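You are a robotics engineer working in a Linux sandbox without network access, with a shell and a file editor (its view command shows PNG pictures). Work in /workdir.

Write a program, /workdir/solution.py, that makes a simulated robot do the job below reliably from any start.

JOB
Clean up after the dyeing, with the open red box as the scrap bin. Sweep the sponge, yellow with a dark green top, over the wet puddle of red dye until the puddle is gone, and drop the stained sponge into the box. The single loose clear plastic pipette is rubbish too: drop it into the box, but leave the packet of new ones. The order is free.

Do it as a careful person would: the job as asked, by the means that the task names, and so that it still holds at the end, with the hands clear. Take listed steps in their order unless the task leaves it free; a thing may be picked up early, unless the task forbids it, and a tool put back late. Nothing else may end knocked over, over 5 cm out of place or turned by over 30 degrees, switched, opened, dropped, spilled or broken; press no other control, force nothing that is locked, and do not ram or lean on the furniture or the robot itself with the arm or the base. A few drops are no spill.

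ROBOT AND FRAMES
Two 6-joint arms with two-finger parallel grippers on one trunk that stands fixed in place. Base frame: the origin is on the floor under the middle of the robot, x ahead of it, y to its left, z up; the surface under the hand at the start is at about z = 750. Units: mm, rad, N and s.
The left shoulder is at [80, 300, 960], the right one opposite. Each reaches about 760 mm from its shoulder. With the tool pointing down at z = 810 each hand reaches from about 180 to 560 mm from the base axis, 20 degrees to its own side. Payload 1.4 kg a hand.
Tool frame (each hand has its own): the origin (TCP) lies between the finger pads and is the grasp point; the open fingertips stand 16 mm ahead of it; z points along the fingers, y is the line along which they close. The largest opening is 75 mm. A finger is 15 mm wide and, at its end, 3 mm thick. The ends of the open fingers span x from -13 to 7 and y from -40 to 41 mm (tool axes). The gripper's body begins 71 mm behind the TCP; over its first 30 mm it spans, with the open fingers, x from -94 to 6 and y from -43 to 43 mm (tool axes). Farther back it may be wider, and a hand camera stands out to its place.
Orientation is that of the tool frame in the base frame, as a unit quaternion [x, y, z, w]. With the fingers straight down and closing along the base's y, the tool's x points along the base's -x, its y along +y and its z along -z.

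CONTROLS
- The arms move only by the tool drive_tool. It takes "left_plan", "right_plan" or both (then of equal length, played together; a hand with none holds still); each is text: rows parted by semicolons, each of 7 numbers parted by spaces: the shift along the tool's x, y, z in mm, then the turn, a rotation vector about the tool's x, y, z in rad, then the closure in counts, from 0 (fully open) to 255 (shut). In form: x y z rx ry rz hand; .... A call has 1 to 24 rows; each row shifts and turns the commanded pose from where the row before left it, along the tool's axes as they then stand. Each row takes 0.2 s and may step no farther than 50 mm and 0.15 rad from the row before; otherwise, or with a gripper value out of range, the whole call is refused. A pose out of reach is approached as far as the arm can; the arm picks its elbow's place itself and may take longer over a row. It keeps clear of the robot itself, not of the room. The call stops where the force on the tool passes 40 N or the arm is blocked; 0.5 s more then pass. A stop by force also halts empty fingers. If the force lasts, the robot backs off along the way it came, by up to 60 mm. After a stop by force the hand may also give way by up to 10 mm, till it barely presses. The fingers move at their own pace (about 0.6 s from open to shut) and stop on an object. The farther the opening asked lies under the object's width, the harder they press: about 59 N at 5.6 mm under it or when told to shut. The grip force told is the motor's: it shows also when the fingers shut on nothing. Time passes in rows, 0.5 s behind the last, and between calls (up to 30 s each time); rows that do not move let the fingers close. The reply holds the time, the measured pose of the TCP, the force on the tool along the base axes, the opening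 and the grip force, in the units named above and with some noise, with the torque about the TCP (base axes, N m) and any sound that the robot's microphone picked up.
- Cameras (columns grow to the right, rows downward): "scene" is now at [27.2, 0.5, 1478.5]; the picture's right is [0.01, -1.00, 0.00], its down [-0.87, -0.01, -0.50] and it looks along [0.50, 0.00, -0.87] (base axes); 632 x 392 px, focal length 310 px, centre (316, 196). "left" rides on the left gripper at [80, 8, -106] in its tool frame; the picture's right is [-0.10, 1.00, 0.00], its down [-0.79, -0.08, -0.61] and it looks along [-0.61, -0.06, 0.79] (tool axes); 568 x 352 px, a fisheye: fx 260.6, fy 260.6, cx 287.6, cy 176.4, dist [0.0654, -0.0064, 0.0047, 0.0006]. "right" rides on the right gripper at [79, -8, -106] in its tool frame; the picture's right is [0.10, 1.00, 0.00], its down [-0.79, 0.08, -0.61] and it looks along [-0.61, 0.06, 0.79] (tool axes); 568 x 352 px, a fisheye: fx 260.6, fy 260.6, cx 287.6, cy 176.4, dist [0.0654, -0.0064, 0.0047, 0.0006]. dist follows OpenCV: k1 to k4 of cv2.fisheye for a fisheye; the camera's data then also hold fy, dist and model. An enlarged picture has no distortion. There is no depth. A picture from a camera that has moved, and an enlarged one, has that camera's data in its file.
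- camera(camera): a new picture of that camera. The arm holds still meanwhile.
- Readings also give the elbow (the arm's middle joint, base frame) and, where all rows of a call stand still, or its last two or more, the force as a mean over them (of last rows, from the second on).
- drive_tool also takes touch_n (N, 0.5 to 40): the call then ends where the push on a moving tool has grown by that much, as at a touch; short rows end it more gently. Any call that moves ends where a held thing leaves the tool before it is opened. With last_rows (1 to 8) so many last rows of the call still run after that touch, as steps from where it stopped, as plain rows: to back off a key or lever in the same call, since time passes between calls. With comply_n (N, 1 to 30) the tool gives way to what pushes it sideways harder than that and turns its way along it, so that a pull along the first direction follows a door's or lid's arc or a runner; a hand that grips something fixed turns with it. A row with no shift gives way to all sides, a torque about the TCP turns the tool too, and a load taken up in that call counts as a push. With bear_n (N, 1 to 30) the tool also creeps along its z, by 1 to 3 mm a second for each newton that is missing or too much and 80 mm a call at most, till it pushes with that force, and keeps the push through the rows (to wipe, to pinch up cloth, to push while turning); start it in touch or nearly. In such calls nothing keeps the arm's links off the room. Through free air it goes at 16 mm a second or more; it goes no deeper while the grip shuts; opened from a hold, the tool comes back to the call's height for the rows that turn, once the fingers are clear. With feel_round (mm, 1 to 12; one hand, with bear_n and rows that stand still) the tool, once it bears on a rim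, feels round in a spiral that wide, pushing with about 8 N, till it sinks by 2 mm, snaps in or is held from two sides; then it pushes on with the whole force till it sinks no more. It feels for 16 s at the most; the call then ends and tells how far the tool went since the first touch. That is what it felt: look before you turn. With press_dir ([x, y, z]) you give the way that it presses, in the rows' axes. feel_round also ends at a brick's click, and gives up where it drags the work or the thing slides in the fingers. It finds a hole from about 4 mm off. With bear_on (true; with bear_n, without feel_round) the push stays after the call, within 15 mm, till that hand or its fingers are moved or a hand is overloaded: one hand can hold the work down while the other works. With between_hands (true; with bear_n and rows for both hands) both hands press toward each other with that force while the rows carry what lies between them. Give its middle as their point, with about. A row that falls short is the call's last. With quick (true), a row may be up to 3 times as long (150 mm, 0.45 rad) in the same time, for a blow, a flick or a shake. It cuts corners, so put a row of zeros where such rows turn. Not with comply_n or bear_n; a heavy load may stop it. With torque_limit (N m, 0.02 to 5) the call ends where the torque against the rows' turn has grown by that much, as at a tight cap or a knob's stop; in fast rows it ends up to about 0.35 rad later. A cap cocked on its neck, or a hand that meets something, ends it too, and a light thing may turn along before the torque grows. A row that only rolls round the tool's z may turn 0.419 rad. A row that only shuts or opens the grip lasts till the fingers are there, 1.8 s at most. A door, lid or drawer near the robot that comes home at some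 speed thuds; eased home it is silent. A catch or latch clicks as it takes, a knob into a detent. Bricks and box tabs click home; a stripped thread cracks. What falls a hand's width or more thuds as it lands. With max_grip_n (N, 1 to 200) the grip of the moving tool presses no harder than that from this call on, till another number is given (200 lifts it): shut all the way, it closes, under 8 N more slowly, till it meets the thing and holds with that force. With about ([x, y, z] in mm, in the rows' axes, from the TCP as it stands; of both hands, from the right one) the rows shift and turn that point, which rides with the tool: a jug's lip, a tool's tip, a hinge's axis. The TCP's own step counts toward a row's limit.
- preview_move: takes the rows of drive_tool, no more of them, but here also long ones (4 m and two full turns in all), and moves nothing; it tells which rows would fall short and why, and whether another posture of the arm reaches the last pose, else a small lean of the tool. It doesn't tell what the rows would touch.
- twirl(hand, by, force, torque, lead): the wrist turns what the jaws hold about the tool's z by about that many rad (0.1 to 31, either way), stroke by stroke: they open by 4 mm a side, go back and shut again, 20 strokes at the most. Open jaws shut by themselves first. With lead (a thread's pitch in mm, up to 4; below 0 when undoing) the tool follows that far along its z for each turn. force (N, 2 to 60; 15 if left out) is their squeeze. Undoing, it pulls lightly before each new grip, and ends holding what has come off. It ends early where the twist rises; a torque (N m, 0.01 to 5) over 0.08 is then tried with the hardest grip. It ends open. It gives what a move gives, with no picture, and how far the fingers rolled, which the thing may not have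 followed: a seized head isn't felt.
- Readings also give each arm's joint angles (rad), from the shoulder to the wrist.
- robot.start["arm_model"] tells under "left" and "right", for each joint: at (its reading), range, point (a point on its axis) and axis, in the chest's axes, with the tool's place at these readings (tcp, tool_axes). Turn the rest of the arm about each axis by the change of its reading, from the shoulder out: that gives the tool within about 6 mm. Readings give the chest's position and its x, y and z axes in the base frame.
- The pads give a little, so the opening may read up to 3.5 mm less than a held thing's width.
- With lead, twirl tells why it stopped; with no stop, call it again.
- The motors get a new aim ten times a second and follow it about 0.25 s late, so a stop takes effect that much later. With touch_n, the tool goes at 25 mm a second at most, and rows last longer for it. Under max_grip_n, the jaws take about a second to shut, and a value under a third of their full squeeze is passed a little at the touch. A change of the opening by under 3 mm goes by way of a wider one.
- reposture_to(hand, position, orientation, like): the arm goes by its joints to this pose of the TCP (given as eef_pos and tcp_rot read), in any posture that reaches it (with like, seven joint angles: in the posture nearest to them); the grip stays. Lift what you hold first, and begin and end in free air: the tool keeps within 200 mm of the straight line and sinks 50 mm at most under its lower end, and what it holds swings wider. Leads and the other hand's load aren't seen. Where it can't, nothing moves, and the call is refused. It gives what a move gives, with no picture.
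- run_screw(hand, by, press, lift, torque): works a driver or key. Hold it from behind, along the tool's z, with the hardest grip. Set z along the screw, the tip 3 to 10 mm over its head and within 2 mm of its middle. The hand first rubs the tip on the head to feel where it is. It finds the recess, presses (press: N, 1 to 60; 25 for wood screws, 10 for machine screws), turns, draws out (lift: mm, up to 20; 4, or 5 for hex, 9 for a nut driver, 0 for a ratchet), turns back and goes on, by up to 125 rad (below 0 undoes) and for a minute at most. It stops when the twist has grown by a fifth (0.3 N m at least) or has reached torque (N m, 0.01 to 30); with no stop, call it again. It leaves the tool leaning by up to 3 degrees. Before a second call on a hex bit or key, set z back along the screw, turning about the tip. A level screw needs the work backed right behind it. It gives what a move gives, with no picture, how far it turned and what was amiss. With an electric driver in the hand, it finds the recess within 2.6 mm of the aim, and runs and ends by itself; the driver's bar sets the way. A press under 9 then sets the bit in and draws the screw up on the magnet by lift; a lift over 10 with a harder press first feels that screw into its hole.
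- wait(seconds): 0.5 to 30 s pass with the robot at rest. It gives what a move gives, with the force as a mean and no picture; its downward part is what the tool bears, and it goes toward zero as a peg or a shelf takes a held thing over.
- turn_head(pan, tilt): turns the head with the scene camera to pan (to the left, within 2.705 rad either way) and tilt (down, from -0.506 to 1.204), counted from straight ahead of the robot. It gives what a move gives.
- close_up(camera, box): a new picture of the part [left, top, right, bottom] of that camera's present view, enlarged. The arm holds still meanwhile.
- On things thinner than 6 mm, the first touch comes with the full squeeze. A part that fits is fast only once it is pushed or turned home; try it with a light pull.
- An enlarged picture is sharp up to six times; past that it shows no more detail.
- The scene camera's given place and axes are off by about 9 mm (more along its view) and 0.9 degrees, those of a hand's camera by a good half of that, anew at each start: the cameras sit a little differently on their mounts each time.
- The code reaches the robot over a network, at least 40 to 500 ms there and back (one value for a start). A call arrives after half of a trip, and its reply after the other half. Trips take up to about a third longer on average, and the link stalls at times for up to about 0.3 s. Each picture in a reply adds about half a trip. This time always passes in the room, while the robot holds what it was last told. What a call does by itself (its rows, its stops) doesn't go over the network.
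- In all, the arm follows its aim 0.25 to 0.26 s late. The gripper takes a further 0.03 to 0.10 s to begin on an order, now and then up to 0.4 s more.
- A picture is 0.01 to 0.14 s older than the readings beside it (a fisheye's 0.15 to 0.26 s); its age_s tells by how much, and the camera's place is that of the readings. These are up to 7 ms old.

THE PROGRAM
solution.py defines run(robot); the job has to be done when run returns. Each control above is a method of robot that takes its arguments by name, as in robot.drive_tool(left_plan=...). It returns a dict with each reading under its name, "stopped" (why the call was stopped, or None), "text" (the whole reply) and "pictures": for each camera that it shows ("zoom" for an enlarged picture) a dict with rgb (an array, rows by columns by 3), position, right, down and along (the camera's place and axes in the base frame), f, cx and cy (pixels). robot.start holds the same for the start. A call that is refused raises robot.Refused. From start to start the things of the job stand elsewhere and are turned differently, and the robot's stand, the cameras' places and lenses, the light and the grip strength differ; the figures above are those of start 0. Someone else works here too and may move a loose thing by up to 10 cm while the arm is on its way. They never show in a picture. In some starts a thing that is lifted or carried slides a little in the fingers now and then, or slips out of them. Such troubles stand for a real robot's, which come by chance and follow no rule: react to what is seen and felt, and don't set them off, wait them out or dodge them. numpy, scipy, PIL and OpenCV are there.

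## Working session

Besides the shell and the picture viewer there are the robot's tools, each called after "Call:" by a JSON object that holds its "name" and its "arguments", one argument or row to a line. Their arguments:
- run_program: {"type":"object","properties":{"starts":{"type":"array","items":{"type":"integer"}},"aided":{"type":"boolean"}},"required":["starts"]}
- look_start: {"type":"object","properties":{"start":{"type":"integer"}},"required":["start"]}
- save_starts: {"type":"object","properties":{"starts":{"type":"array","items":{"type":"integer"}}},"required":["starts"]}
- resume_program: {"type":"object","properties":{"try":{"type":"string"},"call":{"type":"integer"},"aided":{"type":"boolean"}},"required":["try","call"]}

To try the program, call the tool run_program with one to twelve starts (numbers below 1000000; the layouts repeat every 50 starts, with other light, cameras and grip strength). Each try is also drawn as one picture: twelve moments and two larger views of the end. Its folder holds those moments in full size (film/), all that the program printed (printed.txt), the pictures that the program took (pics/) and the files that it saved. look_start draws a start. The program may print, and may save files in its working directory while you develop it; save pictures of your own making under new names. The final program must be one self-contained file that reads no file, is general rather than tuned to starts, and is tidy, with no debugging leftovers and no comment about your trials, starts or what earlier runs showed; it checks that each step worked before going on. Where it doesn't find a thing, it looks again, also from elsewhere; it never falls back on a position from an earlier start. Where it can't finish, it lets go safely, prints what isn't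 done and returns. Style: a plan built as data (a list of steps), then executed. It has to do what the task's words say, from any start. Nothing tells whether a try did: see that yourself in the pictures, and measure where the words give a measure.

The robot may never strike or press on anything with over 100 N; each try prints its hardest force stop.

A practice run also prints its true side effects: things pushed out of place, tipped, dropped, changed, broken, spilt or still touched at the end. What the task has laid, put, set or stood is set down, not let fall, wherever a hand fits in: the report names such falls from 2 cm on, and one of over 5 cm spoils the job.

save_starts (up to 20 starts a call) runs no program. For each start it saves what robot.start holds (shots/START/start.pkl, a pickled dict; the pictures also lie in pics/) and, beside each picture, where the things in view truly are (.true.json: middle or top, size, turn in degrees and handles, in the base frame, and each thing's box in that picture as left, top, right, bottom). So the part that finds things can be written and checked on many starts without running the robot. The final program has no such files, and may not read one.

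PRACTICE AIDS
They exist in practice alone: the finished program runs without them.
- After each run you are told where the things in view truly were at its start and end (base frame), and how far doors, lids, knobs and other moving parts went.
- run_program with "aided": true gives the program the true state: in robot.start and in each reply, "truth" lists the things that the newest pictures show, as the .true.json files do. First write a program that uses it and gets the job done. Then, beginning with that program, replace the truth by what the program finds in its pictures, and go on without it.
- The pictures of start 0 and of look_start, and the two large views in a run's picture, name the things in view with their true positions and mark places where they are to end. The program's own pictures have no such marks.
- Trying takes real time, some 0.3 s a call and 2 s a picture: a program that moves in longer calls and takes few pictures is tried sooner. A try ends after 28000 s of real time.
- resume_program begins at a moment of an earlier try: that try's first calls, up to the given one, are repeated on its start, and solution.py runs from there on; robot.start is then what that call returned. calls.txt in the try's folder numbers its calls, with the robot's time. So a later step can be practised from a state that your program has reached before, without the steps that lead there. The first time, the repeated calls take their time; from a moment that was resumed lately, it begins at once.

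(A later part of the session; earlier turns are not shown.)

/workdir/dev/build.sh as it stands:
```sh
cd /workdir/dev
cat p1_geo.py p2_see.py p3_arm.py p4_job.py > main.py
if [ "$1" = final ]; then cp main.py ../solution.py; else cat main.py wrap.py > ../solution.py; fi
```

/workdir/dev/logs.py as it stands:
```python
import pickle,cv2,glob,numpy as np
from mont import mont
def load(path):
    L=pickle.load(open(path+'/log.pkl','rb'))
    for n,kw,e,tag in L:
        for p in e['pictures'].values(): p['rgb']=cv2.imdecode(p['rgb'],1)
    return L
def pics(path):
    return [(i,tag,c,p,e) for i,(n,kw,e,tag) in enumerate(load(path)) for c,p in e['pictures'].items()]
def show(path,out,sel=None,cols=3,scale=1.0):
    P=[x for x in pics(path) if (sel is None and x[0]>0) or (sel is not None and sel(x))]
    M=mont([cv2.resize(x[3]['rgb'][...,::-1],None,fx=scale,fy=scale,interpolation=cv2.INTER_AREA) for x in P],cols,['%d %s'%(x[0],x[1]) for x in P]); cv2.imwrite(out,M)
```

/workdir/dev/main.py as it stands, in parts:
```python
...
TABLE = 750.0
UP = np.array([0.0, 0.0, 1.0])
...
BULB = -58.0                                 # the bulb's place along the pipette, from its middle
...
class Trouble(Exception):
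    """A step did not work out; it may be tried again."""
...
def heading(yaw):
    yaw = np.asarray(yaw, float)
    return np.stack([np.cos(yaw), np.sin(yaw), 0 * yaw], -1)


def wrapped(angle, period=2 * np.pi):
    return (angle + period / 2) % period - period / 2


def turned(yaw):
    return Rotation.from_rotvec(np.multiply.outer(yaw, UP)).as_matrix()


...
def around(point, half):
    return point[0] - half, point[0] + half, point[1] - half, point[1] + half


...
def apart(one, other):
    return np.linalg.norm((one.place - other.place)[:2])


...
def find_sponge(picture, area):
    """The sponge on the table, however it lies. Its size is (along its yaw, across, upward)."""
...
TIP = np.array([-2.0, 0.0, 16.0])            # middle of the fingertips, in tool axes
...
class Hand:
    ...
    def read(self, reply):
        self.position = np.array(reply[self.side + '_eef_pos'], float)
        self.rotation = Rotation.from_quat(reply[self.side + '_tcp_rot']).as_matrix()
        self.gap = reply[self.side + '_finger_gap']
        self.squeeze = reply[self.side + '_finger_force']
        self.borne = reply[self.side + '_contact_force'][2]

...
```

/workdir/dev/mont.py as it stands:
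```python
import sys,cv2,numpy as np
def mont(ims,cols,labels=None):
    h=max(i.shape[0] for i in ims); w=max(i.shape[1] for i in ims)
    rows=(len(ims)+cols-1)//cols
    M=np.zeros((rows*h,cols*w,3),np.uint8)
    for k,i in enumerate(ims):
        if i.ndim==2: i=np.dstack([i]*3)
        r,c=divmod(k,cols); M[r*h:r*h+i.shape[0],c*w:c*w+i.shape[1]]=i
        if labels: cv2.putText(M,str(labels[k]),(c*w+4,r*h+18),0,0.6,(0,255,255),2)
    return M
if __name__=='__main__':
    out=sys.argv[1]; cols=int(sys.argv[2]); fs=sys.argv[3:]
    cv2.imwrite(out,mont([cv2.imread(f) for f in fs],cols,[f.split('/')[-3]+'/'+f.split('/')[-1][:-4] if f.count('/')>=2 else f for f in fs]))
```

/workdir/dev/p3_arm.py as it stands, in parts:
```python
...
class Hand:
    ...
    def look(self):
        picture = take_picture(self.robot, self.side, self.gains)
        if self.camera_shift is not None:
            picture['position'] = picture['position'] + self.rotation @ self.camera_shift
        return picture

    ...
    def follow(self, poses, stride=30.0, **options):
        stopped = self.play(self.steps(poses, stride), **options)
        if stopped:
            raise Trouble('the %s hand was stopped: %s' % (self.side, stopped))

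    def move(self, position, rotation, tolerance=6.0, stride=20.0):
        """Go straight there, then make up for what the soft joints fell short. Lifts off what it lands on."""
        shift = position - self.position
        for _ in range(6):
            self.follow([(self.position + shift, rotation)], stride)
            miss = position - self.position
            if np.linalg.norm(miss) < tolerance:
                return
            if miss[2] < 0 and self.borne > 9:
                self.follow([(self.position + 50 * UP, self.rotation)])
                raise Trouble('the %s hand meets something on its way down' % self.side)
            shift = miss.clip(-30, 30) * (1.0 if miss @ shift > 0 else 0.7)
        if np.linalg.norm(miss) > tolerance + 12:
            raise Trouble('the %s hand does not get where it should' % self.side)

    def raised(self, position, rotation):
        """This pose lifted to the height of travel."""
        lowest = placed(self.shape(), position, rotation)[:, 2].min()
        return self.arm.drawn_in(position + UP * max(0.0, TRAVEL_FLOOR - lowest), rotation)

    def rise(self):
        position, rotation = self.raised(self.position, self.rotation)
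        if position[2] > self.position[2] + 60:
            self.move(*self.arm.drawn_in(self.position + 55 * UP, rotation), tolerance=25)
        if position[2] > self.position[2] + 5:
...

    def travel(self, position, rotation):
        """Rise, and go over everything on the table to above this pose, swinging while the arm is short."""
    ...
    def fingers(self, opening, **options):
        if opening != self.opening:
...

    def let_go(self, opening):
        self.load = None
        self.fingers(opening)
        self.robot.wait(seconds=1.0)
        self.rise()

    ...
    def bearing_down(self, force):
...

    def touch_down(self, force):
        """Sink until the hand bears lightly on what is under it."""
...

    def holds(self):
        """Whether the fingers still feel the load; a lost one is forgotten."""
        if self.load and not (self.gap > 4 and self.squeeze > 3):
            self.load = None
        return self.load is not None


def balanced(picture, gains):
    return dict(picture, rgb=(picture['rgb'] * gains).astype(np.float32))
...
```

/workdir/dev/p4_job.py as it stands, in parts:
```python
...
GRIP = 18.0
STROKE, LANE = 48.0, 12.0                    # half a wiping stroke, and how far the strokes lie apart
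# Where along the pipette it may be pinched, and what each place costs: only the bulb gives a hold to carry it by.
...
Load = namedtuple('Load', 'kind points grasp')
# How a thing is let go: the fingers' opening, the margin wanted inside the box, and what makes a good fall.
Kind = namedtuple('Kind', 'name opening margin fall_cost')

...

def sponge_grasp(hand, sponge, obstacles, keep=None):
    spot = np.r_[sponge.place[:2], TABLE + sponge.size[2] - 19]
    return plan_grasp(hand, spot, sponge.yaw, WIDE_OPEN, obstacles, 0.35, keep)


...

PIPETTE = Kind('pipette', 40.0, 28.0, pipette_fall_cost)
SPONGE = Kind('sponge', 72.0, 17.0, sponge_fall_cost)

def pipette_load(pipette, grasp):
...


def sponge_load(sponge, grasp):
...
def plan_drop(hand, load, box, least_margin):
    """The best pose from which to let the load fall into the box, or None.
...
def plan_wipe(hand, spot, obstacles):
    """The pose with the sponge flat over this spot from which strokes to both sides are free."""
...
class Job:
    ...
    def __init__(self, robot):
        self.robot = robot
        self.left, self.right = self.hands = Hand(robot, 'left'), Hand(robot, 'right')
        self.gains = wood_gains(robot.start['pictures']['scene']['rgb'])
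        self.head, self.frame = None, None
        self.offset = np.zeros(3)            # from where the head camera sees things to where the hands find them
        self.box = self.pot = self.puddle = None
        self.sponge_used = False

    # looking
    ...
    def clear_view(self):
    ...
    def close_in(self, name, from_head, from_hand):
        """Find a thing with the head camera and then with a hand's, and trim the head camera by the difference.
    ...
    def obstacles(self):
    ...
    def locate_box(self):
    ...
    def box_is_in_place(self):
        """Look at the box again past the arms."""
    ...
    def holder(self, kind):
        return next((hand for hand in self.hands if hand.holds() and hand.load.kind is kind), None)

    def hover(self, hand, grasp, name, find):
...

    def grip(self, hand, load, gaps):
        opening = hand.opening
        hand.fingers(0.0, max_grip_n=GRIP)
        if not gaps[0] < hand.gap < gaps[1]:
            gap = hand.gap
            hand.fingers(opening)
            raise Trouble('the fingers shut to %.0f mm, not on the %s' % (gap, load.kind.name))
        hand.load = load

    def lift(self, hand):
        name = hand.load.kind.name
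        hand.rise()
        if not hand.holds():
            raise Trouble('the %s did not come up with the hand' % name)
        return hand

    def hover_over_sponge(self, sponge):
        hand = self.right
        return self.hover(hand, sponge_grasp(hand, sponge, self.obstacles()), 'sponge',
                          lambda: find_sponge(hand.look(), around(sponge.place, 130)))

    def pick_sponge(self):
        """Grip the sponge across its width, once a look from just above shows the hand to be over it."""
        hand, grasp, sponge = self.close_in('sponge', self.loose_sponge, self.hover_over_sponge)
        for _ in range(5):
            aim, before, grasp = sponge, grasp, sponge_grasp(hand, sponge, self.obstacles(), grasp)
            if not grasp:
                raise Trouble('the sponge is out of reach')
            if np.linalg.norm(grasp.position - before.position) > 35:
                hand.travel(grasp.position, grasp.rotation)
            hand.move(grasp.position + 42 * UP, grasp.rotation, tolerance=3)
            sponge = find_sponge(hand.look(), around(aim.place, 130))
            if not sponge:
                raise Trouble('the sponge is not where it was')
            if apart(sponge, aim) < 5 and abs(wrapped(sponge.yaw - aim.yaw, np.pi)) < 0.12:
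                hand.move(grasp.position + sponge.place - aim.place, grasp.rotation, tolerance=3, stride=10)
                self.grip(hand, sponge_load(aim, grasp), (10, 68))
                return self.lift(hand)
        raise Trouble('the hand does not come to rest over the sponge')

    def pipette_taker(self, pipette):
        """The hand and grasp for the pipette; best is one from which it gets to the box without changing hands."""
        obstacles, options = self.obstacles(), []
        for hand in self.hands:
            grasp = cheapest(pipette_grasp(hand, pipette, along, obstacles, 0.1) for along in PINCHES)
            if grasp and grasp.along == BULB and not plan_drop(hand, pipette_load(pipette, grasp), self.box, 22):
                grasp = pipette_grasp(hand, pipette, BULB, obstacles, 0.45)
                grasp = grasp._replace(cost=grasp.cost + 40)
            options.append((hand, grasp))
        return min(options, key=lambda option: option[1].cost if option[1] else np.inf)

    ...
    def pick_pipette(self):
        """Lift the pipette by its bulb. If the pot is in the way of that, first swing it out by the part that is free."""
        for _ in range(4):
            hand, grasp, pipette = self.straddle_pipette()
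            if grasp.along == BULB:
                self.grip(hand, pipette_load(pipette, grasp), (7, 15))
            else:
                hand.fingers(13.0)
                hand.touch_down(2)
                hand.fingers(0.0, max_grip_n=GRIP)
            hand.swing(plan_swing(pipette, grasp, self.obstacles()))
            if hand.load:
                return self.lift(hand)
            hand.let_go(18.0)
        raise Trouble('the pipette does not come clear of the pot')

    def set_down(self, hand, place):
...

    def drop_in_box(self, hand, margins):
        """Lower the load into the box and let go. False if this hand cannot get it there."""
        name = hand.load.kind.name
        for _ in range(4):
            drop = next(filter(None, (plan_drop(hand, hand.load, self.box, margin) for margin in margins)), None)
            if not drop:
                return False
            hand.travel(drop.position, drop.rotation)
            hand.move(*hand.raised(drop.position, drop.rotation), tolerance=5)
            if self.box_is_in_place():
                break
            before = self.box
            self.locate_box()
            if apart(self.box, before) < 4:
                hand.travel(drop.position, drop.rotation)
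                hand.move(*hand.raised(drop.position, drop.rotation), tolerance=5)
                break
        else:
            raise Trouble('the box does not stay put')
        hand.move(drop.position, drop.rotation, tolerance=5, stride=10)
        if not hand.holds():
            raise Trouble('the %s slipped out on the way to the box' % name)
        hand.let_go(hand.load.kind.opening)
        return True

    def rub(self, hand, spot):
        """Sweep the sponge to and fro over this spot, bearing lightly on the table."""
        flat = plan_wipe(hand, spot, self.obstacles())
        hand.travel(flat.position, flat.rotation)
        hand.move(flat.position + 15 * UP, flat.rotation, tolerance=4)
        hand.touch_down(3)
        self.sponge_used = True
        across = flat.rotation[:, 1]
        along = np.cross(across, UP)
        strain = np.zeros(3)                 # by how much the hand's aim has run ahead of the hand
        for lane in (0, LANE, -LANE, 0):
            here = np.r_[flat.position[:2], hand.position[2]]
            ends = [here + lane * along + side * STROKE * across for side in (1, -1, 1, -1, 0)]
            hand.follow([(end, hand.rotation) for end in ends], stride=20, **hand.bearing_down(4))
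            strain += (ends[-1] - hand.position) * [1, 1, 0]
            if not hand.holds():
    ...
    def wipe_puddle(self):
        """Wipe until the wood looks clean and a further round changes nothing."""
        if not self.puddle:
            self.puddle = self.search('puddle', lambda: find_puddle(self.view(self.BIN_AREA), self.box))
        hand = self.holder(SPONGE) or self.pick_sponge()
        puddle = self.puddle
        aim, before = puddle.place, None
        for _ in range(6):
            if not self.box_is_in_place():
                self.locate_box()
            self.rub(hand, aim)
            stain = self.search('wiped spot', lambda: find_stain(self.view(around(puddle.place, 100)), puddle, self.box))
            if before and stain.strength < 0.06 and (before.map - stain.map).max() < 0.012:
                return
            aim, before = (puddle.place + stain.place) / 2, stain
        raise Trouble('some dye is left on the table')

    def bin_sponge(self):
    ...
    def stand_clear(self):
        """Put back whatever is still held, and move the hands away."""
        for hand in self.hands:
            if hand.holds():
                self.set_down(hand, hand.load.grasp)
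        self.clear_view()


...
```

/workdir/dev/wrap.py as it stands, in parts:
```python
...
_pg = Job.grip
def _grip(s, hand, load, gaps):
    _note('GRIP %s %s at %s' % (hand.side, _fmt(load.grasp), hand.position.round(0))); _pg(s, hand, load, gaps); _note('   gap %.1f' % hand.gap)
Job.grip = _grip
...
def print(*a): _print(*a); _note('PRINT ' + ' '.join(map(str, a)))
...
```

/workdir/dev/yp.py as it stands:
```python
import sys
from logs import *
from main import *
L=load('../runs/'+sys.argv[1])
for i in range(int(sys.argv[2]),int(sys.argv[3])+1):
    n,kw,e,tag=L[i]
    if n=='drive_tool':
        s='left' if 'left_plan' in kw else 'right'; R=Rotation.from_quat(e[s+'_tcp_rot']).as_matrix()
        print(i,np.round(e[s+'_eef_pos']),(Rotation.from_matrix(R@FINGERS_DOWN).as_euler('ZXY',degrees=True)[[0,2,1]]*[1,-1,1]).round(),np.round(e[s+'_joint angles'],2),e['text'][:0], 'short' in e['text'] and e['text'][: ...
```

```bash
cd /workdir/dev; python tr.py 020_start107 9 25 | cut -c1-230; python yp.py 020_start107 15 24; cat > t_grip.py <<'E'
import sys,glob
from logs import *
from main import *
for run in sorted(sum((glob.glob('../runs/%s_*'%a) for a in sys.argv[1:]),[])):
    L=load(run); tr=open(run+'/trace.txt').read().splitlines()
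    for l in tr:
        if 'GRIP' in l and 'along -58' in l:
            g=int(l.split()[0]); side=l.split()[3]
            k=max(i for i in range(g) if L[i][0]=='camera'); j=max(i for i in range(k) if L[i][0]=='drive_tool')
            def tip(e): return np.array(e[side+'_eef_pos'])+Rotation.from_quat(e[side+'_tcp_rot']).apply(TIP)
            def pip(i):
                t=[t for t in L[i][2].get('truth',[]) if t['name']=='pipette']; return (np.array(t[0]['centre']),t[0].get('yaw')) if t else (np.zeros(3),0)
            p0,y0=pip(k); A=turned(np.radians(y0)); t0=tip(L[j][2])
            f=[x for x in tr if x.startswith('%d '%k) and 'find_pipette [' in x][0]; pl=np.array(f.split('[')[1].split(']')[0].split(),float); yw=np.radians(float(f.split('yaw ')[1].split()[0]))
            miss=(t0-pl-BULB*heading(yw))@A
            b=lambda i:(pip(i)[0]+BULB*heading(np.radians(pip(i)[1]))-p0-BULB*heading(np.radians(y0)))@A
            print(run[8:],side[0],'miss %.1f z%.0f'%(miss[1],t0[2]),'path',*['%.0f,%.0f'%(((tip(L[i][2])-t0)@A)[1],tip(L[i][2])[2]-750) for i in range(k+1,g+2) if L[i][0]=='drive_tool'],'| bulb before %.0f after %.0f'%(b(g)[1],b(g+1)[1]),'F',np.round(np.array(L[j][2][side+'_contact_force'])@A)[1],np.round(np.array(L[g][2][side+'_contact_force'])@A)[1:])
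E
python t_grip.py 019 020
```

```text
9 close view  | find_box [ 610.9 -122.2  798.5] yaw 33 s 0.853 | PRINT find the box: done
10 close view  | find_box [ 610.8 -122.3  798.5] yaw 34 s 0.856
11 close view  | find_pot [508.9 161.7 750. ] yaw 1 s 0.633 | find_pipette [481.3 256.5 756.3] yaw 33 s 0.931
12 close view  | find_pipette [481.1 256.8 756.3] yaw 33 s 0.951 | plan_drop [ 567. -111.  866.] ypr[-19.  50.  -8.] cost 0 along 0 | plan_drop [ 545. -115.  901.] ypr[-43. -12.  34.] cost 0 along 0 | TAKER left [429. 224. 767.] y
13 drive hover L[420 225 908] g75 F[-4  1 -1] r12 | 
14 drive hover L[425 223 863] g75 F[-1  1  2] r3 | 
15 camer pipette_unde  | find_pipette [483.3 266.7 756.3] yaw 33 s 0.824
16 drive straddle_pip L[425 223 862] g27 F[0 1 1] r1 | 
17 drive straddle_pip L[432 231 788] g27 F[ 0 -2  2] r5 | 
18 camer pipette_unde  | find_pipette [488.5 265.3 756.3] yaw 34 s 0.841
19 drive straddle_pip L[432 233 775] g27 F[0 0 2] r3 | 
20 drive straddle_pip L[432 233 765] g27 F[-1  0  3] r7 | 
21 drive straddle_pip L[433 233 765] g27 F[-1  0  5] r7 | GRIP left [436. 232. 767.] ypr[33.  6. -3.] cost 11 along -58 at [433. 233.
22 drive grip L[432 234 764] g12 F[-3  1  5] r1 pipette->[492 271 759  34] place mat->[480 296 751 -90] melting pot->[491 167 773 -89] | gap 11.7 | plan_swing 0.0
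23 drive lift L[427 236 804] g12 F[ 1  0 -2] r3 pipette->[487 271 797  34] | 
24 drive lift L[432 234 897] g12 F[-1  0 -2] r5 | plan_drop [ 575. -104.  866.] ypr[-18.  50.  -8.] cost 0 along 0
25 drive drop_in_box L[ 577 -102  925] g12 F[ 2 -2  2] r13 | 
16 [425. 223. 862.] [33.  6. -3.] [0.14 0.47 0.   1.7  0.84 1.6  0.72]  False
17 [432. 231. 788.] [33.  6. -3.] [0.12 0.62 0.   1.79 0.61 1.6  0.7 ]  False
19 [432. 233. 775.] [33.  6. -3.] [0.12 0.66 0.   1.8  0.57 1.6  0.7 ]  False
20 [432. 233. 765.] [33.  6. -3.] [0.12 0.68 0.   1.8  0.55 1.6  0.7 ]  False
21 [433. 233. 765.] [33.  6. -3.] [0.12 0.68 0.   1.8  0.54 1.6  0.7 ]  False
22 [432. 234. 764.] [33.  6. -3.] [0.12 0.68 0.   1.8  0.55 1.6  0.7 ]  False
23 [427. 236. 804.] [33.  5. -2.] [0.11 0.59 0.   1.76 0.69 1.6  0.69]  False
24 [432. 234. 897.] [33.  5. -2.] [0.11 0.48 0.   1.55 1.02 1.6  0.69]  False
019_start51 l miss -1.3 z775 path -1,21 -2,4 -3,3 -1,2 | bulb before -0 after -3 F -6.0 [1. 5.]
019_start56 l miss 0.1 z775 path 1,10 0,2 0,2 1,2 | bulb before -0 after 1 F 0.0 [-1.  6.]
019_start62 l miss -1.6 z772 path -3,13 -4,3 -4,3 -1,3 | bulb before -0 after -3 F -2.0 [-0.  6.]
019_start62 r miss -1.1 z772 path 0,9 1,1 -1,1 | bulb before 0 after -5 F 3.0 [-1.  5.]
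019_start66 l miss 0.5 z771 path -5,11 -5,0 -5,0 -3,-0 | bulb before -0 after -2 F 4.0 [1. 5.]
019_start66 r miss -0.2 z771 path 4,17 3,0 4,0 3,0 | bulb before 0 after 3 F 4.0 [0. 6.]
019_start70 l miss -0.1 z773 path 0,9 0,2 3,1 | bulb before -0 after 3 F 1.0 [-0.  5.]
019_start72 l miss 0.2 z770 path -2,18 -4,11 -0,10 | bulb before -0 after -0 F -1.0 [0. 4.]
019_start72 r miss 2.5 z772 path 2,12 4,3 4,3 8,3 | bulb before 0 after 11 F -4.0 [2. 5.]
019_start79 l miss -1.7 z773 path -3,12 -4,2 -4,2 -1,2 | bulb before -0 after -2 F 5.0 [-2.  4.]
019_start83 l miss -0.4 z771 path -1,9 -1,4 2,3 | bulb before -0 after 1 F -1.0 [-1.  6.]
020_start100 l miss -2.1 z772 path -3,19 -3,4 -3,4 -7,4 | bulb before -1 after -12 F -1.0 [1. 6.]
020_start102 r miss 0.8 z773 path 0,13 1,7 0,8 | bulb before -0 after -2 F -1.0 [-1.  5.]
020_start103 l miss -2.4 z773 path 3,8 2,3 -2,3 | bulb before -0 after -6 F -0.0 [3. 6.]
020_start104 l miss -2.6 z774 path 1,10 1,2 2,2 | bulb before -0 after -1 F 1.0 [0. 5.]
020_start107 l miss 2.3 z773 path 1,9 1,-0 1,-0 3,-1 | bulb before -0 after 8 F -1.0 [1. 5.]
020_start108 l miss 1.7 z773 path -4,13 -4,2 -4,1 -2,1 | bulb before -0 after -0 F 4.0 [2. 7.]
020_start111 l miss -1.4 z775 path -3,21 -4,4 -5,3 -1,3 | bulb before -2 after -4 F -5.0 [0. 5.]
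020_start114 l miss -2.6 z773 path -1,12 -2,3 -2,2 1,2 | bulb before -0 after -3 F -2.0 [-0.  6.]
020_start115 l miss -0.0 z774 path -3,21 -3,4 -3,4 -1,4 | bulb before -0 after -1 F -3.0 [-1.  5.]
020_start117 l miss -1.7 z774 path -1,13 -2,1 -1,1 1,0 | bulb before -0 after -1 F 3.0 [1. 6.]
020_start118 l miss 0.3 z771 path 1,8 0,2 1,1 | bulb before -0 after 3 F -2.0 [-1.  5.]
020_start119 r miss -2.9 z772 path 1,17 2,16 1,16 | bulb before 1 after -2 F -1.0 [1. 3.]
```

```bash
cd /workdir/dev; python - <<'E'
from logs import *
L=load('../runs/020_start107')
for i in range(15,30):
    print(i,L[i][0],[(t['centre'],t.get('yaw'),t.get('size')) for t in L[i][2].get('truth',[]) if t['name']=='wooden wick holder' and t['centre'][1]>0], [(t['centre'],t.get('yaw')) for t in L[i][2].get('truth',[]) if t['name']=='pipette'])
a=[L[i][2]['pictures']['left']['rgb'][...,::-1] for i in (15,18)]
cv2.imwrite('../out/m.png',np.hstack([cv2.resize(x[0:260,150:430],None,fx=2.2,fy=2.2) for x in a]))
E
```

```text
15 camera [([498.0, 285.0, 752.0], 38.0, [116.0, 10.0, 2.0])] [([494.0, 262.0, 758.0], 33.0)]
16 drive_tool [([498.0, 285.0, 752.0], 38.0, [116.0, 10.0, 2.0])] [([494.0, 262.0, 758.0], 33.0)]
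17 drive_tool [([498.0, 285.0, 752.0], 38.0, [116.0, 10.0, 2.0])] [([494.0, 262.0, 758.0], 33.0)]
18 camera [([498.0, 285.0, 752.0], 38.0, [116.0, 10.0, 2.0])] [([494.0, 262.0, 758.0], 33.0)]
19 drive_tool [([498.0, 285.0, 752.0], 38.0, [116.0, 10.0, 2.0])] [([494.0, 262.0, 758.0], 33.0)]
20 drive_tool [([498.0, 285.0, 752.0], 38.0, [116.0, 10.0, 2.0])] [([494.0, 262.0, 758.0], 33.0)]
21 drive_tool [([498.0, 285.0, 752.0], 38.0, [116.0, 10.0, 2.0])] [([494.0, 262.0, 758.0], 33.0)]
22 drive_tool [([494.0, 298.0, 752.0], 19.0, [116.0, 10.0, 2.0])] [([492.0, 271.0, 759.0], 34.0)]
23 drive_tool [([494.0, 298.0, 752.0], 19.0, [116.0, 10.0, 2.0])] [([487.0, 271.0, 797.0], 34.0)]
24 drive_tool [([494.0, 298.0, 752.0], 19.0, [116.0, 10.0, 2.0])] [([492.0, 271.0, 889.0], 34.0)]
25 drive_tool [] [([622.0, -118.0, 983.0], -7.0)]
26 drive_tool [] [([621.0, -121.0, 957.0], -8.0)]
27 close_up [] [([621.0, -121.0, 956.0], -8.0)]
28 drive_tool [] [([621.0, -121.0, 929.0], -8.0)]
29 drive_tool [] [([620.0, -121.0, 921.0], -8.0)]
```

View /workdir/out/m.png

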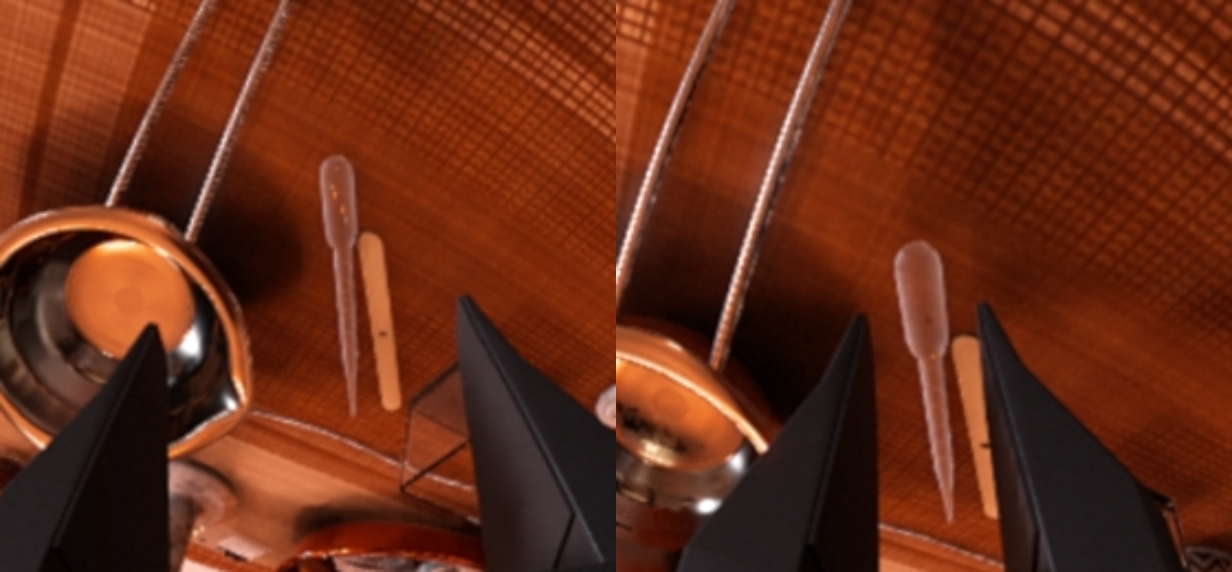

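```bash
cd /workdir/dev; cat > ../solution.py <<'E'
import numpy as np
def run(robot):
    def go(plan, **k):
        r = robot.drive_tool(left_plan=plan, **k)
        print(k, r['time'], r['left_eef_pos'], r['left_finger_gap'], r['left_finger_force'], r['stopped'], [(t['centre'], t.get('yaw')) for t in r.get('truth', []) if t['name'] in ('pipette', 'place mat') or t['name'] == 'wooden wick holder' and t['centre'][1] > 0])
    print(robot.start['time'])
    go('0 0 0 0 0 0 255', max_grip_n=5)
    go('0 0 0 0 0 0 255', max_grip_n=18)
    go('0 0 -20 0 0 0 255;0 0 -20 0 0 0 255;0 0 -20 0 0 0 255')
E
```

```text
(no output)
```

Call:
{"name": "resume_program", "arguments": {
  "try": "020_start107",
  "call": 21,
  "aided": true
}}

```text
start 107: the program ran to its end; ended at 42 s after 3 calls; force stops 0; side effects: pipette is still touched; picture: runs/022_start107/film.png
truly, at the start (base frame, mm): sponge middle [400.0, -56.0, 766.0]; gift box middle [625.0, -119.0, 798.0], turned 33.0 degrees; pipette middle [494.0, 262.0, 758.0], turned 33.0 degrees; place mat middle [477.0, 299.0, 751.0], turned -90.0 degrees; square glass middle [510.0, 351.0, 780.0], turned -93.0 degrees; wooden wick holder middle [498.0, 285.0, 752.0], turned 38.0 degrees; spice mould middle [425.0, 425.0, 760.0], turned -90.0 degrees; melting pot middle [488.0, 168.0, 773.0], turned -89.0 degrees; paper cup middle [542.0, 439.0, 796.0], turned 108.0 degrees; long candle wick middle [582.0, 334.0, 757.0], turned -85.0 degrees; fragrance bottle cap middle [567.0, 504.0, 806.0], turned -98.0 degrees; fragrance bottle middle [567.0, 504.0, 780.0], turned -98.0 degrees; short candle wick middle [680.0, -305.0, 756.0], turned 6.0 degrees; short candle wick middle [680.0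, -280.0, 756.0], turned 3.0 degrees; short candle wick middle [680.0, -254.0, 756.0], turned 0.0 degrees; taper candle middle [713.0, 247.0, 962.0], turned -90.0 degrees
truly, at the end (base frame, mm): sponge middle [400.0, -56.0, 766.0]; gift box middle [625.0, -119.0, 798.0], turned 33.0 degrees; pipette middle [481.0, 272.0, 802.0], turned 34.0 degrees; place mat middle [480.0, 296.0, 751.0], turned -90.0 degrees; melting pot middle [491.0, 167.0, 773.0], turned -89.0 degrees; wooden wick holder middle [494.0, 298.0, 752.0], turned 19.0 degrees; square glass middle [511.0, 348.0, 780.0], turned -92.0 degrees; spice mould middle [426.0, 422.0, 760.0], turned -90.0 degrees; long candle wick middle [584.0, 332.0, 757.0], turned -84.0 degrees; paper cup middle [543.0, 436.0, 796.0], turned 108.0 degrees; candlestick middle [713.0, 247.0, 818.0], turned -60.0 degrees; fragrance bottle cap middle [568.0, 501.0, 806.0], turned -98.0 degrees; fragrance bottle middle [568.0, 501.0, 780.0], turned -98.0 degrees; taper candle middle [713.0, 247.0, 962.0], turned -90.0 degrees; leaf mould middle [708.0, 415.0, 755.0], turned -50.0 degrees; dye sachet middle [777.0, 311.0, 752.0], turned -104.0 degrees
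37.4
{'max_grip_n': 5} 39.7 [431.7, 233.8, 764.3] 12.0 7.5 None [([492.0, 271.0, 759.0], 34.0), ([480.0, 296.0, 751.0], -90.0), ([494.0, 298.0, 752.0], 19.0)]
{'max_grip_n': 18} 40.5 [431.7, 233.7, 764.3] 11.7 16.2 None [([492.0, 271.0, 759.0], 34.0), ([480.0, 296.0, 751.0], -90.0), ([494.0, 298.0, 752.0], 19.0)]
{} 41.7 [421.0, 233.7, 809.4] 11.7 16.3 None [([481.0, 272.0, 802.0], 34.0), ([480.0, 296.0, 751.0], -90.0), ([494.0, 298.0, 752.0], 19.0)]
```

```bash
cd /workdir/dev; cat > ../solution.py <<'E'
import numpy as np
def run(robot):
    def go(plan, **k):
        r = robot.drive_tool(left_plan=plan, **k)
        print(k, r['time'], r['left_eef_pos'], r['left_finger_gap'], r['left_finger_force'], r['stopped'], [(t['centre'], t.get('yaw')) for t in r.get('truth', []) if t['name'] in ('pipette', 'place mat') or t['name'] == 'wooden wick holder' and t['centre'][1] > 0])
    print(robot.start['time'])
    go(';'.join('0 0 0 0 0 0 %d' % c for c in (174, 174, 185, 185)))
    go(';'.join('0 0 0 0 0 0 %d' % c for c in (196, 196, 207, 207)))
    go('0 0 0 0 0 0 255', max_grip_n=18)
E
```

```text
(no output)
```

Call:
{"name": "resume_program", "arguments": {
  "try": "020_start107",
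  "call": 21,
  "aided": true
}}

```text
start 107: the program ran to its end; ended at 41 s after 3 calls; force stops 0; side effects: mat is still touched; pipette is still touched; picture: runs/023_start107/film.png
truly, at the start (base frame, mm): sponge middle [400.0, -56.0, 766.0]; gift box middle [625.0, -119.0, 798.0], turned 33.0 degrees; pipette middle [494.0, 262.0, 758.0], turned 33.0 degrees; place mat middle [477.0, 299.0, 751.0], turned -90.0 degrees; square glass middle [510.0, 351.0, 780.0], turned -93.0 degrees; wooden wick holder middle [498.0, 285.0, 752.0], turned 38.0 degrees; spice mould middle [425.0, 425.0, 760.0], turned -90.0 degrees; melting pot middle [488.0, 168.0, 773.0], turned -89.0 degrees; paper cup middle [542.0, 439.0, 796.0], turned 108.0 degrees; long candle wick middle [582.0, 334.0, 757.0], turned -85.0 degrees; fragrance bottle cap middle [567.0, 504.0, 806.0], turned -98.0 degrees; fragrance bottle middle [567.0, 504.0, 780.0], turned -98.0 degrees; short candle wick middle [680.0, -305.0, 756.0], turned 6.0 degrees; short candle wick middle [680.0, -280.0, 756.0], turned 3.0 degrees; short candle wick middle [680.0, -254.0, 756.0], turned 0.0 degrees; taper candle middle [713.0, 247.0, 962.0], turned -90.0 degrees
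truly, at the end (base frame, mm): sponge middle [400.0, -56.0, 766.0]; gift box middle [625.0, -119.0, 798.0], turned 33.0 degrees; pipette middle [495.0, 270.0, 760.0], turned 32.0 degrees; place mat middle [480.0, 296.0, 751.0], turned -90.0 degrees; wooden wick holder middle [503.0, 289.0, 752.0], turned 23.0 degrees; melting pot middle [491.0, 167.0, 773.0], turned -89.0 degrees; square glass middle [511.0, 348.0, 780.0], turned -92.0 degrees; spice mould middle [426.0, 422.0, 760.0], turned -90.0 degrees; long candle wick middle [584.0, 332.0, 757.0], turned -84.0 degrees; paper cup middle [543.0, 437.0, 796.0], turned 108.0 degrees; candlestick middle [713.0, 247.0, 818.0], turned -60.0 degrees; leaf mould middle [708.0, 415.0, 755.0], turned -50.0 degrees; taper candle middle [713.0, 247.0, 962.0], turned -90.0 degrees; dye sachet middle [777.0, 311.0, 752.0], turned -104.0 degrees; dye bottle middle [787.0, 174.0, 769.0], turned -90.0 degrees; christmas mould middle [704.0, 467.0, 778.0], turned -104.0 degrees
37.4
{} 38.8 [432.2, 233.4, 764.9] 20.7 0.0 None [([496.0, 260.0, 758.0], 27.0), ([478.0, 298.0, 751.0], -90.0), ([499.0, 284.0, 752.0], 39.0)]
{} 40.2 [431.9, 233.9, 764.5] 13.8 0.1 None [([490.0, 277.0, 759.0], 40.0), ([479.0, 297.0, 751.0], -90.0), ([503.0, 289.0, 752.0], 23.0)]
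{'max_grip_n': 18} 41.2 [431.5, 234.3, 764.3] 11.7 20.3 None [([495.0, 270.0, 760.0], 32.0), ([479.0, 296.0, 751.0], -90.0), ([503.0, 289.0, 752.0], 23.0)]
```

```bash
cd /workdir/dev; python tr.py 020_start119 10 85 x | cut -c1-210; python - <<'E'
from logs import *
import glob
# gap readings with the fingers shut on nothing or on the stem
for run in sorted(glob.glob('../runs/0*')):
    try: L=load(run)
    except Exception: continue
    g=[(e[s+'_finger_gap'],e[s+'_finger_force']) for n,kw,e,t in L if n=='drive_tool' for s in ('left','right') if s+'_plan' in kw and kw[s+'_plan'].strip().endswith('255') and e[s+'_finger_gap']<9]
    if g: print(run[8:],g[:5])
E
```

```text
10 close view  | find_box [ 690.3 -233.6  798.5] yaw 77 s 0.898
11 close view  | find_pot [573.8  59.1 750. ] yaw 1 s 0.582 | find_pipette [546.  153.1 756.3] yaw 33 s 0.913
12 close view  | find_pipette [546.7 153.5 756.3] yaw 33 s 0.933 | plan_drop None | plan_drop None | TAKER right [489. 116. 763.] ypr[33. 33.  0.] cost 48 along -58
15 camer pipette_unde  | find_pipette [554.5 185.4 756.3] yaw 35 s 0.599
20 close view  | find_box [ 690.4 -233.5  798.5] yaw 77 s 0.900
21 close view  | find_pot [573.8  58.8 750. ] yaw 1 s 0.581 | find_pipette [546.4 153.3 756.3] yaw 33 s 0.913
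22 close view  | find_pipette [546.2 153.5 756.3] yaw 33 s 0.932 | plan_drop None | plan_drop None | TAKER right [489. 116. 763.] ypr[33. 33.  0.] cost 48 along -58
26 drive hover R[454  94 839] g75 F[-6 -5 -1] r1 pipette->[548 133 758  36] | 
29 camer pipette_unde  | find_pipette None
31 camer pipette_unde  | find_pipette None
34 camer pipette_unde  | find_pipette None | PRINT drop the pipette into the box: the pipette is not where it was
38 close view  | find_box [ 690.3 -233.6  798.5] yaw 77 s 0.897
39 close view  | find_pot [573.8  58.9 750. ] yaw 1 s 0.577 | find_pipette [551.4 125.1 756.3] yaw 36 s 0.805
40 close view  | find_pipette [550.7 124.6 756.3] yaw 36 s 0.840 | TAKER left [591. 158. 766.] ypr[ 36.  12. -12.] cost 73 along 57
43 camer pipette_unde  | find_pipette [544.5 134.5 756.3] yaw 36 s 0.772
46 camer pipette_unde  | find_pipette [548.4 134.9 756.3] yaw 37 s 0.789
51 drive pick_pipette L[587 167 766] g4 F[-6  1  5] r1 | plan_swing -0.30000000000000004
53 drive pick_pipette L[585 168 767] g4 F[-7  1  1] r3 pipette->[539 147 758  20] | SWUNG at [585. 168. 767.] gap 4.4
59 close view  | find_box [ 688.  -223.3  798.5] yaw 77 s 0.900
60 close view  | find_pot [572.8  71.7 750. ] yaw 2 s 0.593 | find_pipette [538.6 149.1 756.3] yaw 20 s 0.911
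61 close view  | find_pipette [538.5 149.3 756.3] yaw 20 s 0.939 | plan_drop None | plan_drop [ 627. -256.  897.] ypr[ 63.  -6. -43.] cost 0 along 0 | TAKER right [474. 126. 763.] ypr[20. 36.  0.] cost 23 along
66 camer pipette_unde  | find_pipette [554.2 167.  756.3] yaw 20 s 0.595
70 camer pipette_unde  | find_pipette [549.5 163.  756.3] yaw 22 s 0.573
75 camer pipette_unde  | find_pipette [552.3 164.7 756.3] yaw 20 s 0.547
77 drive straddle_pip R[487 139 778] g27 F[1 2 3] r7 | GRIP right [488. 139. 763.] ypr[22. 36.  0.] cost 11 along -58 at [487. 139
78 drive grip R[490 139 778] g11 F[-4 -4  3] r1 melting pot->[540  71 773 -89] | gap 11.4 | plan_swing 0.0
79 drive lift R[486 134 806] g11 F[ 6  7 -2] r3 pipette->[535 141 783  21] | 
80 drive lift R[491 140 836] g11 F[ 9 11 -2] r2 pipette->[541 148 815  21] | 
81 drive lift R[487 137 900] g11 F[ -8 -10  -4] r4 | plan_drop None | plan_drop [ 640. -241.  899.] ypr[ 62.  -2. -47.] cost 0 along 0
84 close view  | find_box [ 701.9 -209.1  798.5] yaw 78 s 0.873
012_start10 [(3.1, 18.4)]
013_start9 [(1.8, 30.8), (1.8, 31.6), (1.8, 31.4), (1.8, 31.4), (1.8, 31.0)]
014_start9 [(0.0, 44.1), (0.0, 43.7)]
015_start9 [(3.4, 19.4), (3.4, 19.6), (3.4, 19.2)]
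016_start13 [(2.5, 17.8), (2.6, 19.2), (2.8, 19.2)]
018_start10 [(4.0, 18.7), (4.0, 18.5), (4.0, 19.0)]
020_start100 [(3.4, 20.0), (3.4, 20.6), (3.4, 20.0)]
020_start117 [(3.9, 26.2), (4.6, 20.1)]
020_start119 [(4.4, 19.1), (4.4, 19.6), (4.4, 20.0)]
```

```bash
cd /workdir/dev; for f in p2_see p3_arm p4_job; do cp $f.py out/${f}_v4.py; done; python - <<'E'
import re
def sub(path, old, new, n=1):
    s=open(path).read(); assert s.count(old)>=1, old; assert n==0 or s.count(old)==n,(old,s.count(old)); open(path,'w').write(s.replace(old,new))
sub('p3_arm.py','''        """Whether the fingers still feel the load; a lost one is forgotten."""
        if self.load and not (self.gap > 4 and self.squeeze > 3):
            self.load = None
        return self.load is not None
''','''        """Whether the fingers have a firm hold of a load."""
        return bool(self.load) and self.gap > self.load.kind.gaps[0] and self.squeeze > 3
''')
sub('p3_arm.py','''    def let_go(self, opening):
        self.load = None
        self.fingers(opening)
        self.robot.wait(seconds=1.0)
''','''    def pause(self):
        self.read(self.robot.wait(seconds=1.0))

    def let_go(self, opening):
        self.load = None
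        self.fingers(opening)
        self.pause()
''')
J='p4_job.py'
sub(J,'STROKE, LANE = 48.0, 12.0 ','STROKE, LANE = 45.0, 15.0 ')
sub(J,'''# How a thing is let go: the fingers' opening, the margin wanted inside the box, and what makes a good fall.
Kind = namedtuple('Kind', 'name opening margin fall_cost')''','''# A kind of load: the fingers' gaps in a firm hold, their opening to let it go, the margin that it
# needs inside the box, and what makes a good fall.
Kind = namedtuple('Kind', 'name gaps opening margin fall_cost')''')
sub(J,"Kind('pipette', 40.0,","Kind('pipette', (7, 15), 40.0,")
sub(J,"Kind('sponge', 72.0,","Kind('sponge', (14, 68), 72.0,")
sub(J,'''def sponge_grasp(hand, sponge, obstacles, keep=None):
    spot = np.r_[sponge.place[:2], TABLE + sponge.size[2] - 19]
''','''def sponge_grasp(hand, sponge, depth, obstacles, keep=None):
    spot = np.r_[sponge.place[:2], TABLE + sponge.size[2] - depth]
''')
sub(J,'''        self.sponge_used = False
''','''        self.sponge_depth = 21.0             # how far the fingertips go down its sides
        self.sponge_used = False
''')
sub(J,'''        return next((hand for hand in self.hands if hand.holds() and hand.load.kind is kind), None)
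''','''        """The hand that has a firm hold of this kind of thing, if any. A load that is slipping is put back."""
        for hand in self.hands:
            if not hand.holds():
                self.put_back(hand)
        return next((hand for hand in self.hands if hand.load and hand.load.kind is kind), None)

    def put_back(self, hand):
        """Set down what is between the fingers, if anything, where it was picked up."""
        if hand.load:
            hand.pause()
            if hand.gap > 1.5:
                self.set_down(hand, hand.load.grasp)
            hand.load = None
''')
sub(J,'''    def grip(self, hand, load, gaps):
''','''    def grip(self, hand, load):
''')
sub(J,'if not gaps[0] < hand.gap < gaps[1]:','if not load.kind.gaps[0] < hand.gap < load.kind.gaps[1]:')
sub(J,'pipette_load(pipette, grasp), (7, 15))','pipette_load(pipette, grasp))')
sub(J,'''        name = hand.load.kind.name
        hand.rise()
        if not hand.holds():
            raise Trouble('the %s did not come up with the hand' % name)
        return hand
''','''        hand.rise()
        hand.confirm_hold('as it is lifted')
        return hand
''')
sub(J,"sponge_grasp(hand, sponge, self.obstacles()), 'sponge',","sponge_grasp(hand, sponge, self.sponge_depth, self.obstacles()), 'sponge',")
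s=open(J).read(); a=s.index('    def pick_sponge(self):'); b=s.index('    def pipette_taker')
s=s[:a]+'''    def straddle_sponge(self):
        """Lower the open fingers on both sides of the sponge, once a look from just above shows them to be over it."""
        hand, grasp, sponge = self.close_in('sponge', self.loose_sponge, self.hover_over_sponge)
        close = False
        for _ in range(7):
            aim, before = sponge, grasp
            grasp = sponge_grasp(hand, aim, self.sponge_depth, self.obstacles(), before)
            if not grasp:
                raise Trouble('the sponge is out of reach')
            if np.linalg.norm(grasp.position - before.position) > 35:
                hand.travel(grasp.position, grasp.rotation)
            hand.move(grasp.position + (self.sponge_depth + (11 if close else 26)) * UP, grasp.rotation, tolerance=3)
            sponge = find_sponge(hand.look(), around(aim.place, 130))
            if not sponge:
                raise Trouble('the sponge is not where it was')
            miss = abs((sponge.place - hand.tip()) @ turned(aim.yaw))
            if close and miss[0] < 8 and miss[1] < 3.2 and abs(wrapped(sponge.yaw - aim.yaw, np.pi)) < 0.12:
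                grasp = grasp._replace(position=grasp.position + sponge.place - aim.place)
                hand.move(grasp.position, grasp.rotation, tolerance=3, stride=8)
                return hand, grasp, sponge
            close = apart(sponge, aim) < 12
        raise Trouble('the hand does not come to rest over the sponge')

    def pick_sponge(self):
        """Grip the sponge across its width; if it has to be taken again, the grip goes deeper."""
        hand, grasp, sponge = self.straddle_sponge()
        self.sponge_depth = min(self.sponge_depth + 3, 27.0)
        self.grip(hand, sponge_load(sponge, grasp))
        return self.lift(hand)

'''+s[b:]
a=s.index('    def drop_in_box(self'); b=s.index('    # steps')
s=s[:a]+'''    def drop_in_box(self, hand, margins):
        """Lower the load into the box and let go. False if this hand cannot get it there."""
        settled = False
        for _ in range(5):
            drop = next(filter(None, (plan_drop(hand, hand.load, self.box, margin) for margin in margins)), None)
            if not drop:
                return False
            hand.travel(drop.position, drop.rotation)
            hand.move(*hand.raised(drop.position, drop.rotation), tolerance=5)
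            hand.confirm_hold('on the way to the box')
            if settled or self.box_is_in_place():
                break
            before = self.box
            self.locate_box()
            settled = apart(self.box, before) < 4
        else:
            raise Trouble('the box does not stay put')
        try:
            hand.move(drop.position, drop.rotation, tolerance=5, stride=10)
        except Trouble:
            if hand.holds():                 # a load that slips out here falls into the box anyway
                raise
        hand.let_go(hand.load.kind.opening)
        return True

    def rub(self, hand, spot):
        """Sweep the sponge to and fro over this spot, bearing lightly on the table.

        The drag makes the hand trail its aim, so each stroke is made longer by what the last one fell short.
        """
        flat = plan_wipe(hand, spot, self.obstacles())
        hand.travel(flat.position, flat.rotation)
        hand.move(flat.position + 15 * UP, flat.rotation, tolerance=4)
        hand.confirm_hold('on the way to the puddle')
        hand.touch_down(3)
        self.sponge_used = True
        across = flat.rotation[:, 1]
        along = np.cross(across, UP)
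        strain = np.zeros(3)                 # by how much the aim has run ahead of the hand
        try:
            for lane in (0, 0, LANE, LANE, 0, -LANE, -LANE, 0):
                lag = strain @ across
                middle = np.r_[flat.position[:2], hand.position[2]] + lane * along - lag * across
                ends = [middle + side * (STROKE + min(abs(lag), 40)) * across for side in (1, -1)]
                hand.follow([(end, hand.rotation) for end in ends], stride=20, **hand.bearing_down(4))
                strain += (ends[-1] - hand.position) * [1, 1, 0]
                hand.confirm_hold('while wiping')
        finally:
            hand.follow([(hand.position - strain + 70 * UP, flat.rotation)])

'''+s[b:]
open(J,'w').write(s)
sub('p3_arm.py','''self.squeeze > 3
''','''self.squeeze > 3

    def confirm_hold(self, when):
        if not self.holds():
            raise Trouble('the %s slips %s' % (self.load.kind.name, when))
''')
sub(J,'''        for _ in range(6):
            if not self.box_is_in_place():''','''        for _ in range(5):
            if not self.box_is_in_place():''')
sub(J,'''        raise Trouble('some dye is left on the table')
''','''        self.set_down(hand, plan_wipe(hand, puddle.place, self.obstacles()))
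        raise Trouble('some dye is left on the table, so the sponge needs a new grip')
''')
sub(J,'''            if hand.holds():
                self.set_down(hand, hand.load.grasp)
        self.clear_view()''','''            self.put_back(hand)
        self.clear_view()''')
sub('wrap.py',"def _grip(s, hand, load, gaps):","def _grip(s, hand, load):")
sub('wrap.py',"_pg(s, hand, load, gaps)","_pg(s, hand, load)")
E
grep -n "stopped" p3_arm.py; cat t_plan.py | head -50; python - <<'E'
from logs import *
L=load('../runs/020_start107')
print([ (i,list(e.keys())) for i,(n,kw,e,t) in enumerate(L) if n=='wait'][:1])
E
```

```text
160:        """Run rows of (shift, turn). Returns why the arm stopped early, if it did."""
167:            if reply['stopped']:
168:                return reply['stopped']
184:        stopped = self.play(self.steps(poses, stride), **options)
185:        if stopped:
186:            raise Trouble('the %s hand was stopped: %s' % (self.side, stopped))
import pickle,json,time,types,sys
from main import *
from multiprocessing import Pool
def ypr(v): return np.round(Rotation.from_matrix(v.rotation @ FINGERS_DOWN).as_euler('ZXY', degrees=True)[[0, 2, 1]] * [1, -1, 1]).astype(int)
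def world(s):
    d=pickle.load(open(f'../shots/{s}/start.pkl','rb')); J=Job(types.SimpleNamespace(start=d)); T={}
    for c in ['scene','left','right']:
        for t in json.load(open(f'../shots/{s}/pics/000_{c}.true.json'))['things']: T[t['name']]=t
    J.box=Thing(np.array(T['gift box']['centre']),np.radians(T['gift box']['yaw']),1)
    J.pot=Thing(np.array(T['melting pot']['centre'])*[1,1,0]+[35,0,750],0.02,1)
    return d,J,T,Thing(np.array(T['pipette']['centre'])-[0,0,1.7],np.radians(33),1)
def moved(a):
    s,dx,dy,dyaw=a; d,J,T,pp=world(s); pp=pp._replace(place=pp.place+[dx,dy,0],yaw=pp.yaw+np.radians(dyaw)); t=time.time()
    h,g=J.pipette_taker(pp)
    if not g: return '%s NONE'%(a,)
    O=J.obstacles(); ld=pipette_load(pp,g); tw=plan_swing(pp,g,O); pv=pinch_spot(pp,g.along); L=(placed(ld.points,g.position,g.rotation)-pv)@turned(tw).T+pv; q2=Thing(np.r_[L[2,:2],756.3],np.arctan2(*(L[-1]-L[0])[1::-1]),1); t=time.time()-t; h2,g2=J.pipette_taker(q2)
    return '%s %s al %d ypr%s c%.0f clr %.0f -> %s %.0f then %d %s %.1fs'%(a,h.side[0],g.along,ypr(g),g.cost,min(99,O.clearance(placed(hand_shape(PIPETTE_OPENING),g.position,g.rotation))),(q2.place-np.array(T['pipette']['centre']))[:2].round(),np.degrees(q2.yaw),g2.along,ypr(g2),t)
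def relay(s):
    d,J,T,pp=world(s); h,g=J.pipette_taker(pp); h.load=pipette_load(pp,g)
    o='%d %s ypr%s c%.0f '%(s,h.side,ypr(g),g.cost)
    if J.left.arm.distance(J.box.place)<735: return None
    pic=balanced(d['pictures']['scene'],J.gains); b=find_box(pic); pic['position']=pic['position']+(J.box.place-b.place)*[1,1,0]
    p=plan_set_down(h,J.right,pic,J.obstacles())
    if not p: return o+'NO ROOM'
    L=placed(h.load.points,p.position,p.rotation); q=Thing(np.r_[L[2,:2],756.3],np.arctan2(*(L[-1]-L[0])[1::-1]),1)
    h2,g2=J.pipette_taker(q); ld=pipette_load(q,g2); dr=plan_drop(h2,ld,J.box,22)
    P=dr and placed(ld.points,dr.position,dr.rotation)
    return o+'set %s ypr%s c%.0f | %s ypr%s c%.0f rise %s'%(p.position.round()[:2],ypr(p),p.cost,h2.side,ypr(g2),g2.cost,dr and round(P[-1,2]-P[0,2]))
if __name__=='__main__':
    if sys.argv[1]=='moved': R=Pool(2).map(moved,[(s,*m) for s in (0,5,9,10) for m in ((0,0,0),(4,-15,3),(7,-27,5),(8,-41,7),(-20,-50,0),(12,-58,-7),(15,-55,10),(0,-35,-20))])
    else: R=Pool(2).map(relay,range(36))
    print('\n'.join(filter(None,R)))
[(33, ['stopped', 'text', 'time', 'left_eef_pos', 'left_tcp_rot', 'left_contact_force', 'left_mean force', 'left_ft_torque', 'left_finger_gap', 'left_finger_force', 'left_joint angles', 'left_elbow', 'right_eef_pos', 'right_tcp_rot', 'right_contact_force', 'right_mean force', 'right_ft_torque', 'right_finger_gap', 'right_finger_force', 'right_joint angles', 'right_elbow', 'chest position', 'chest axes', 'head pan, tilt', 'truth', 'pictures'])]
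```

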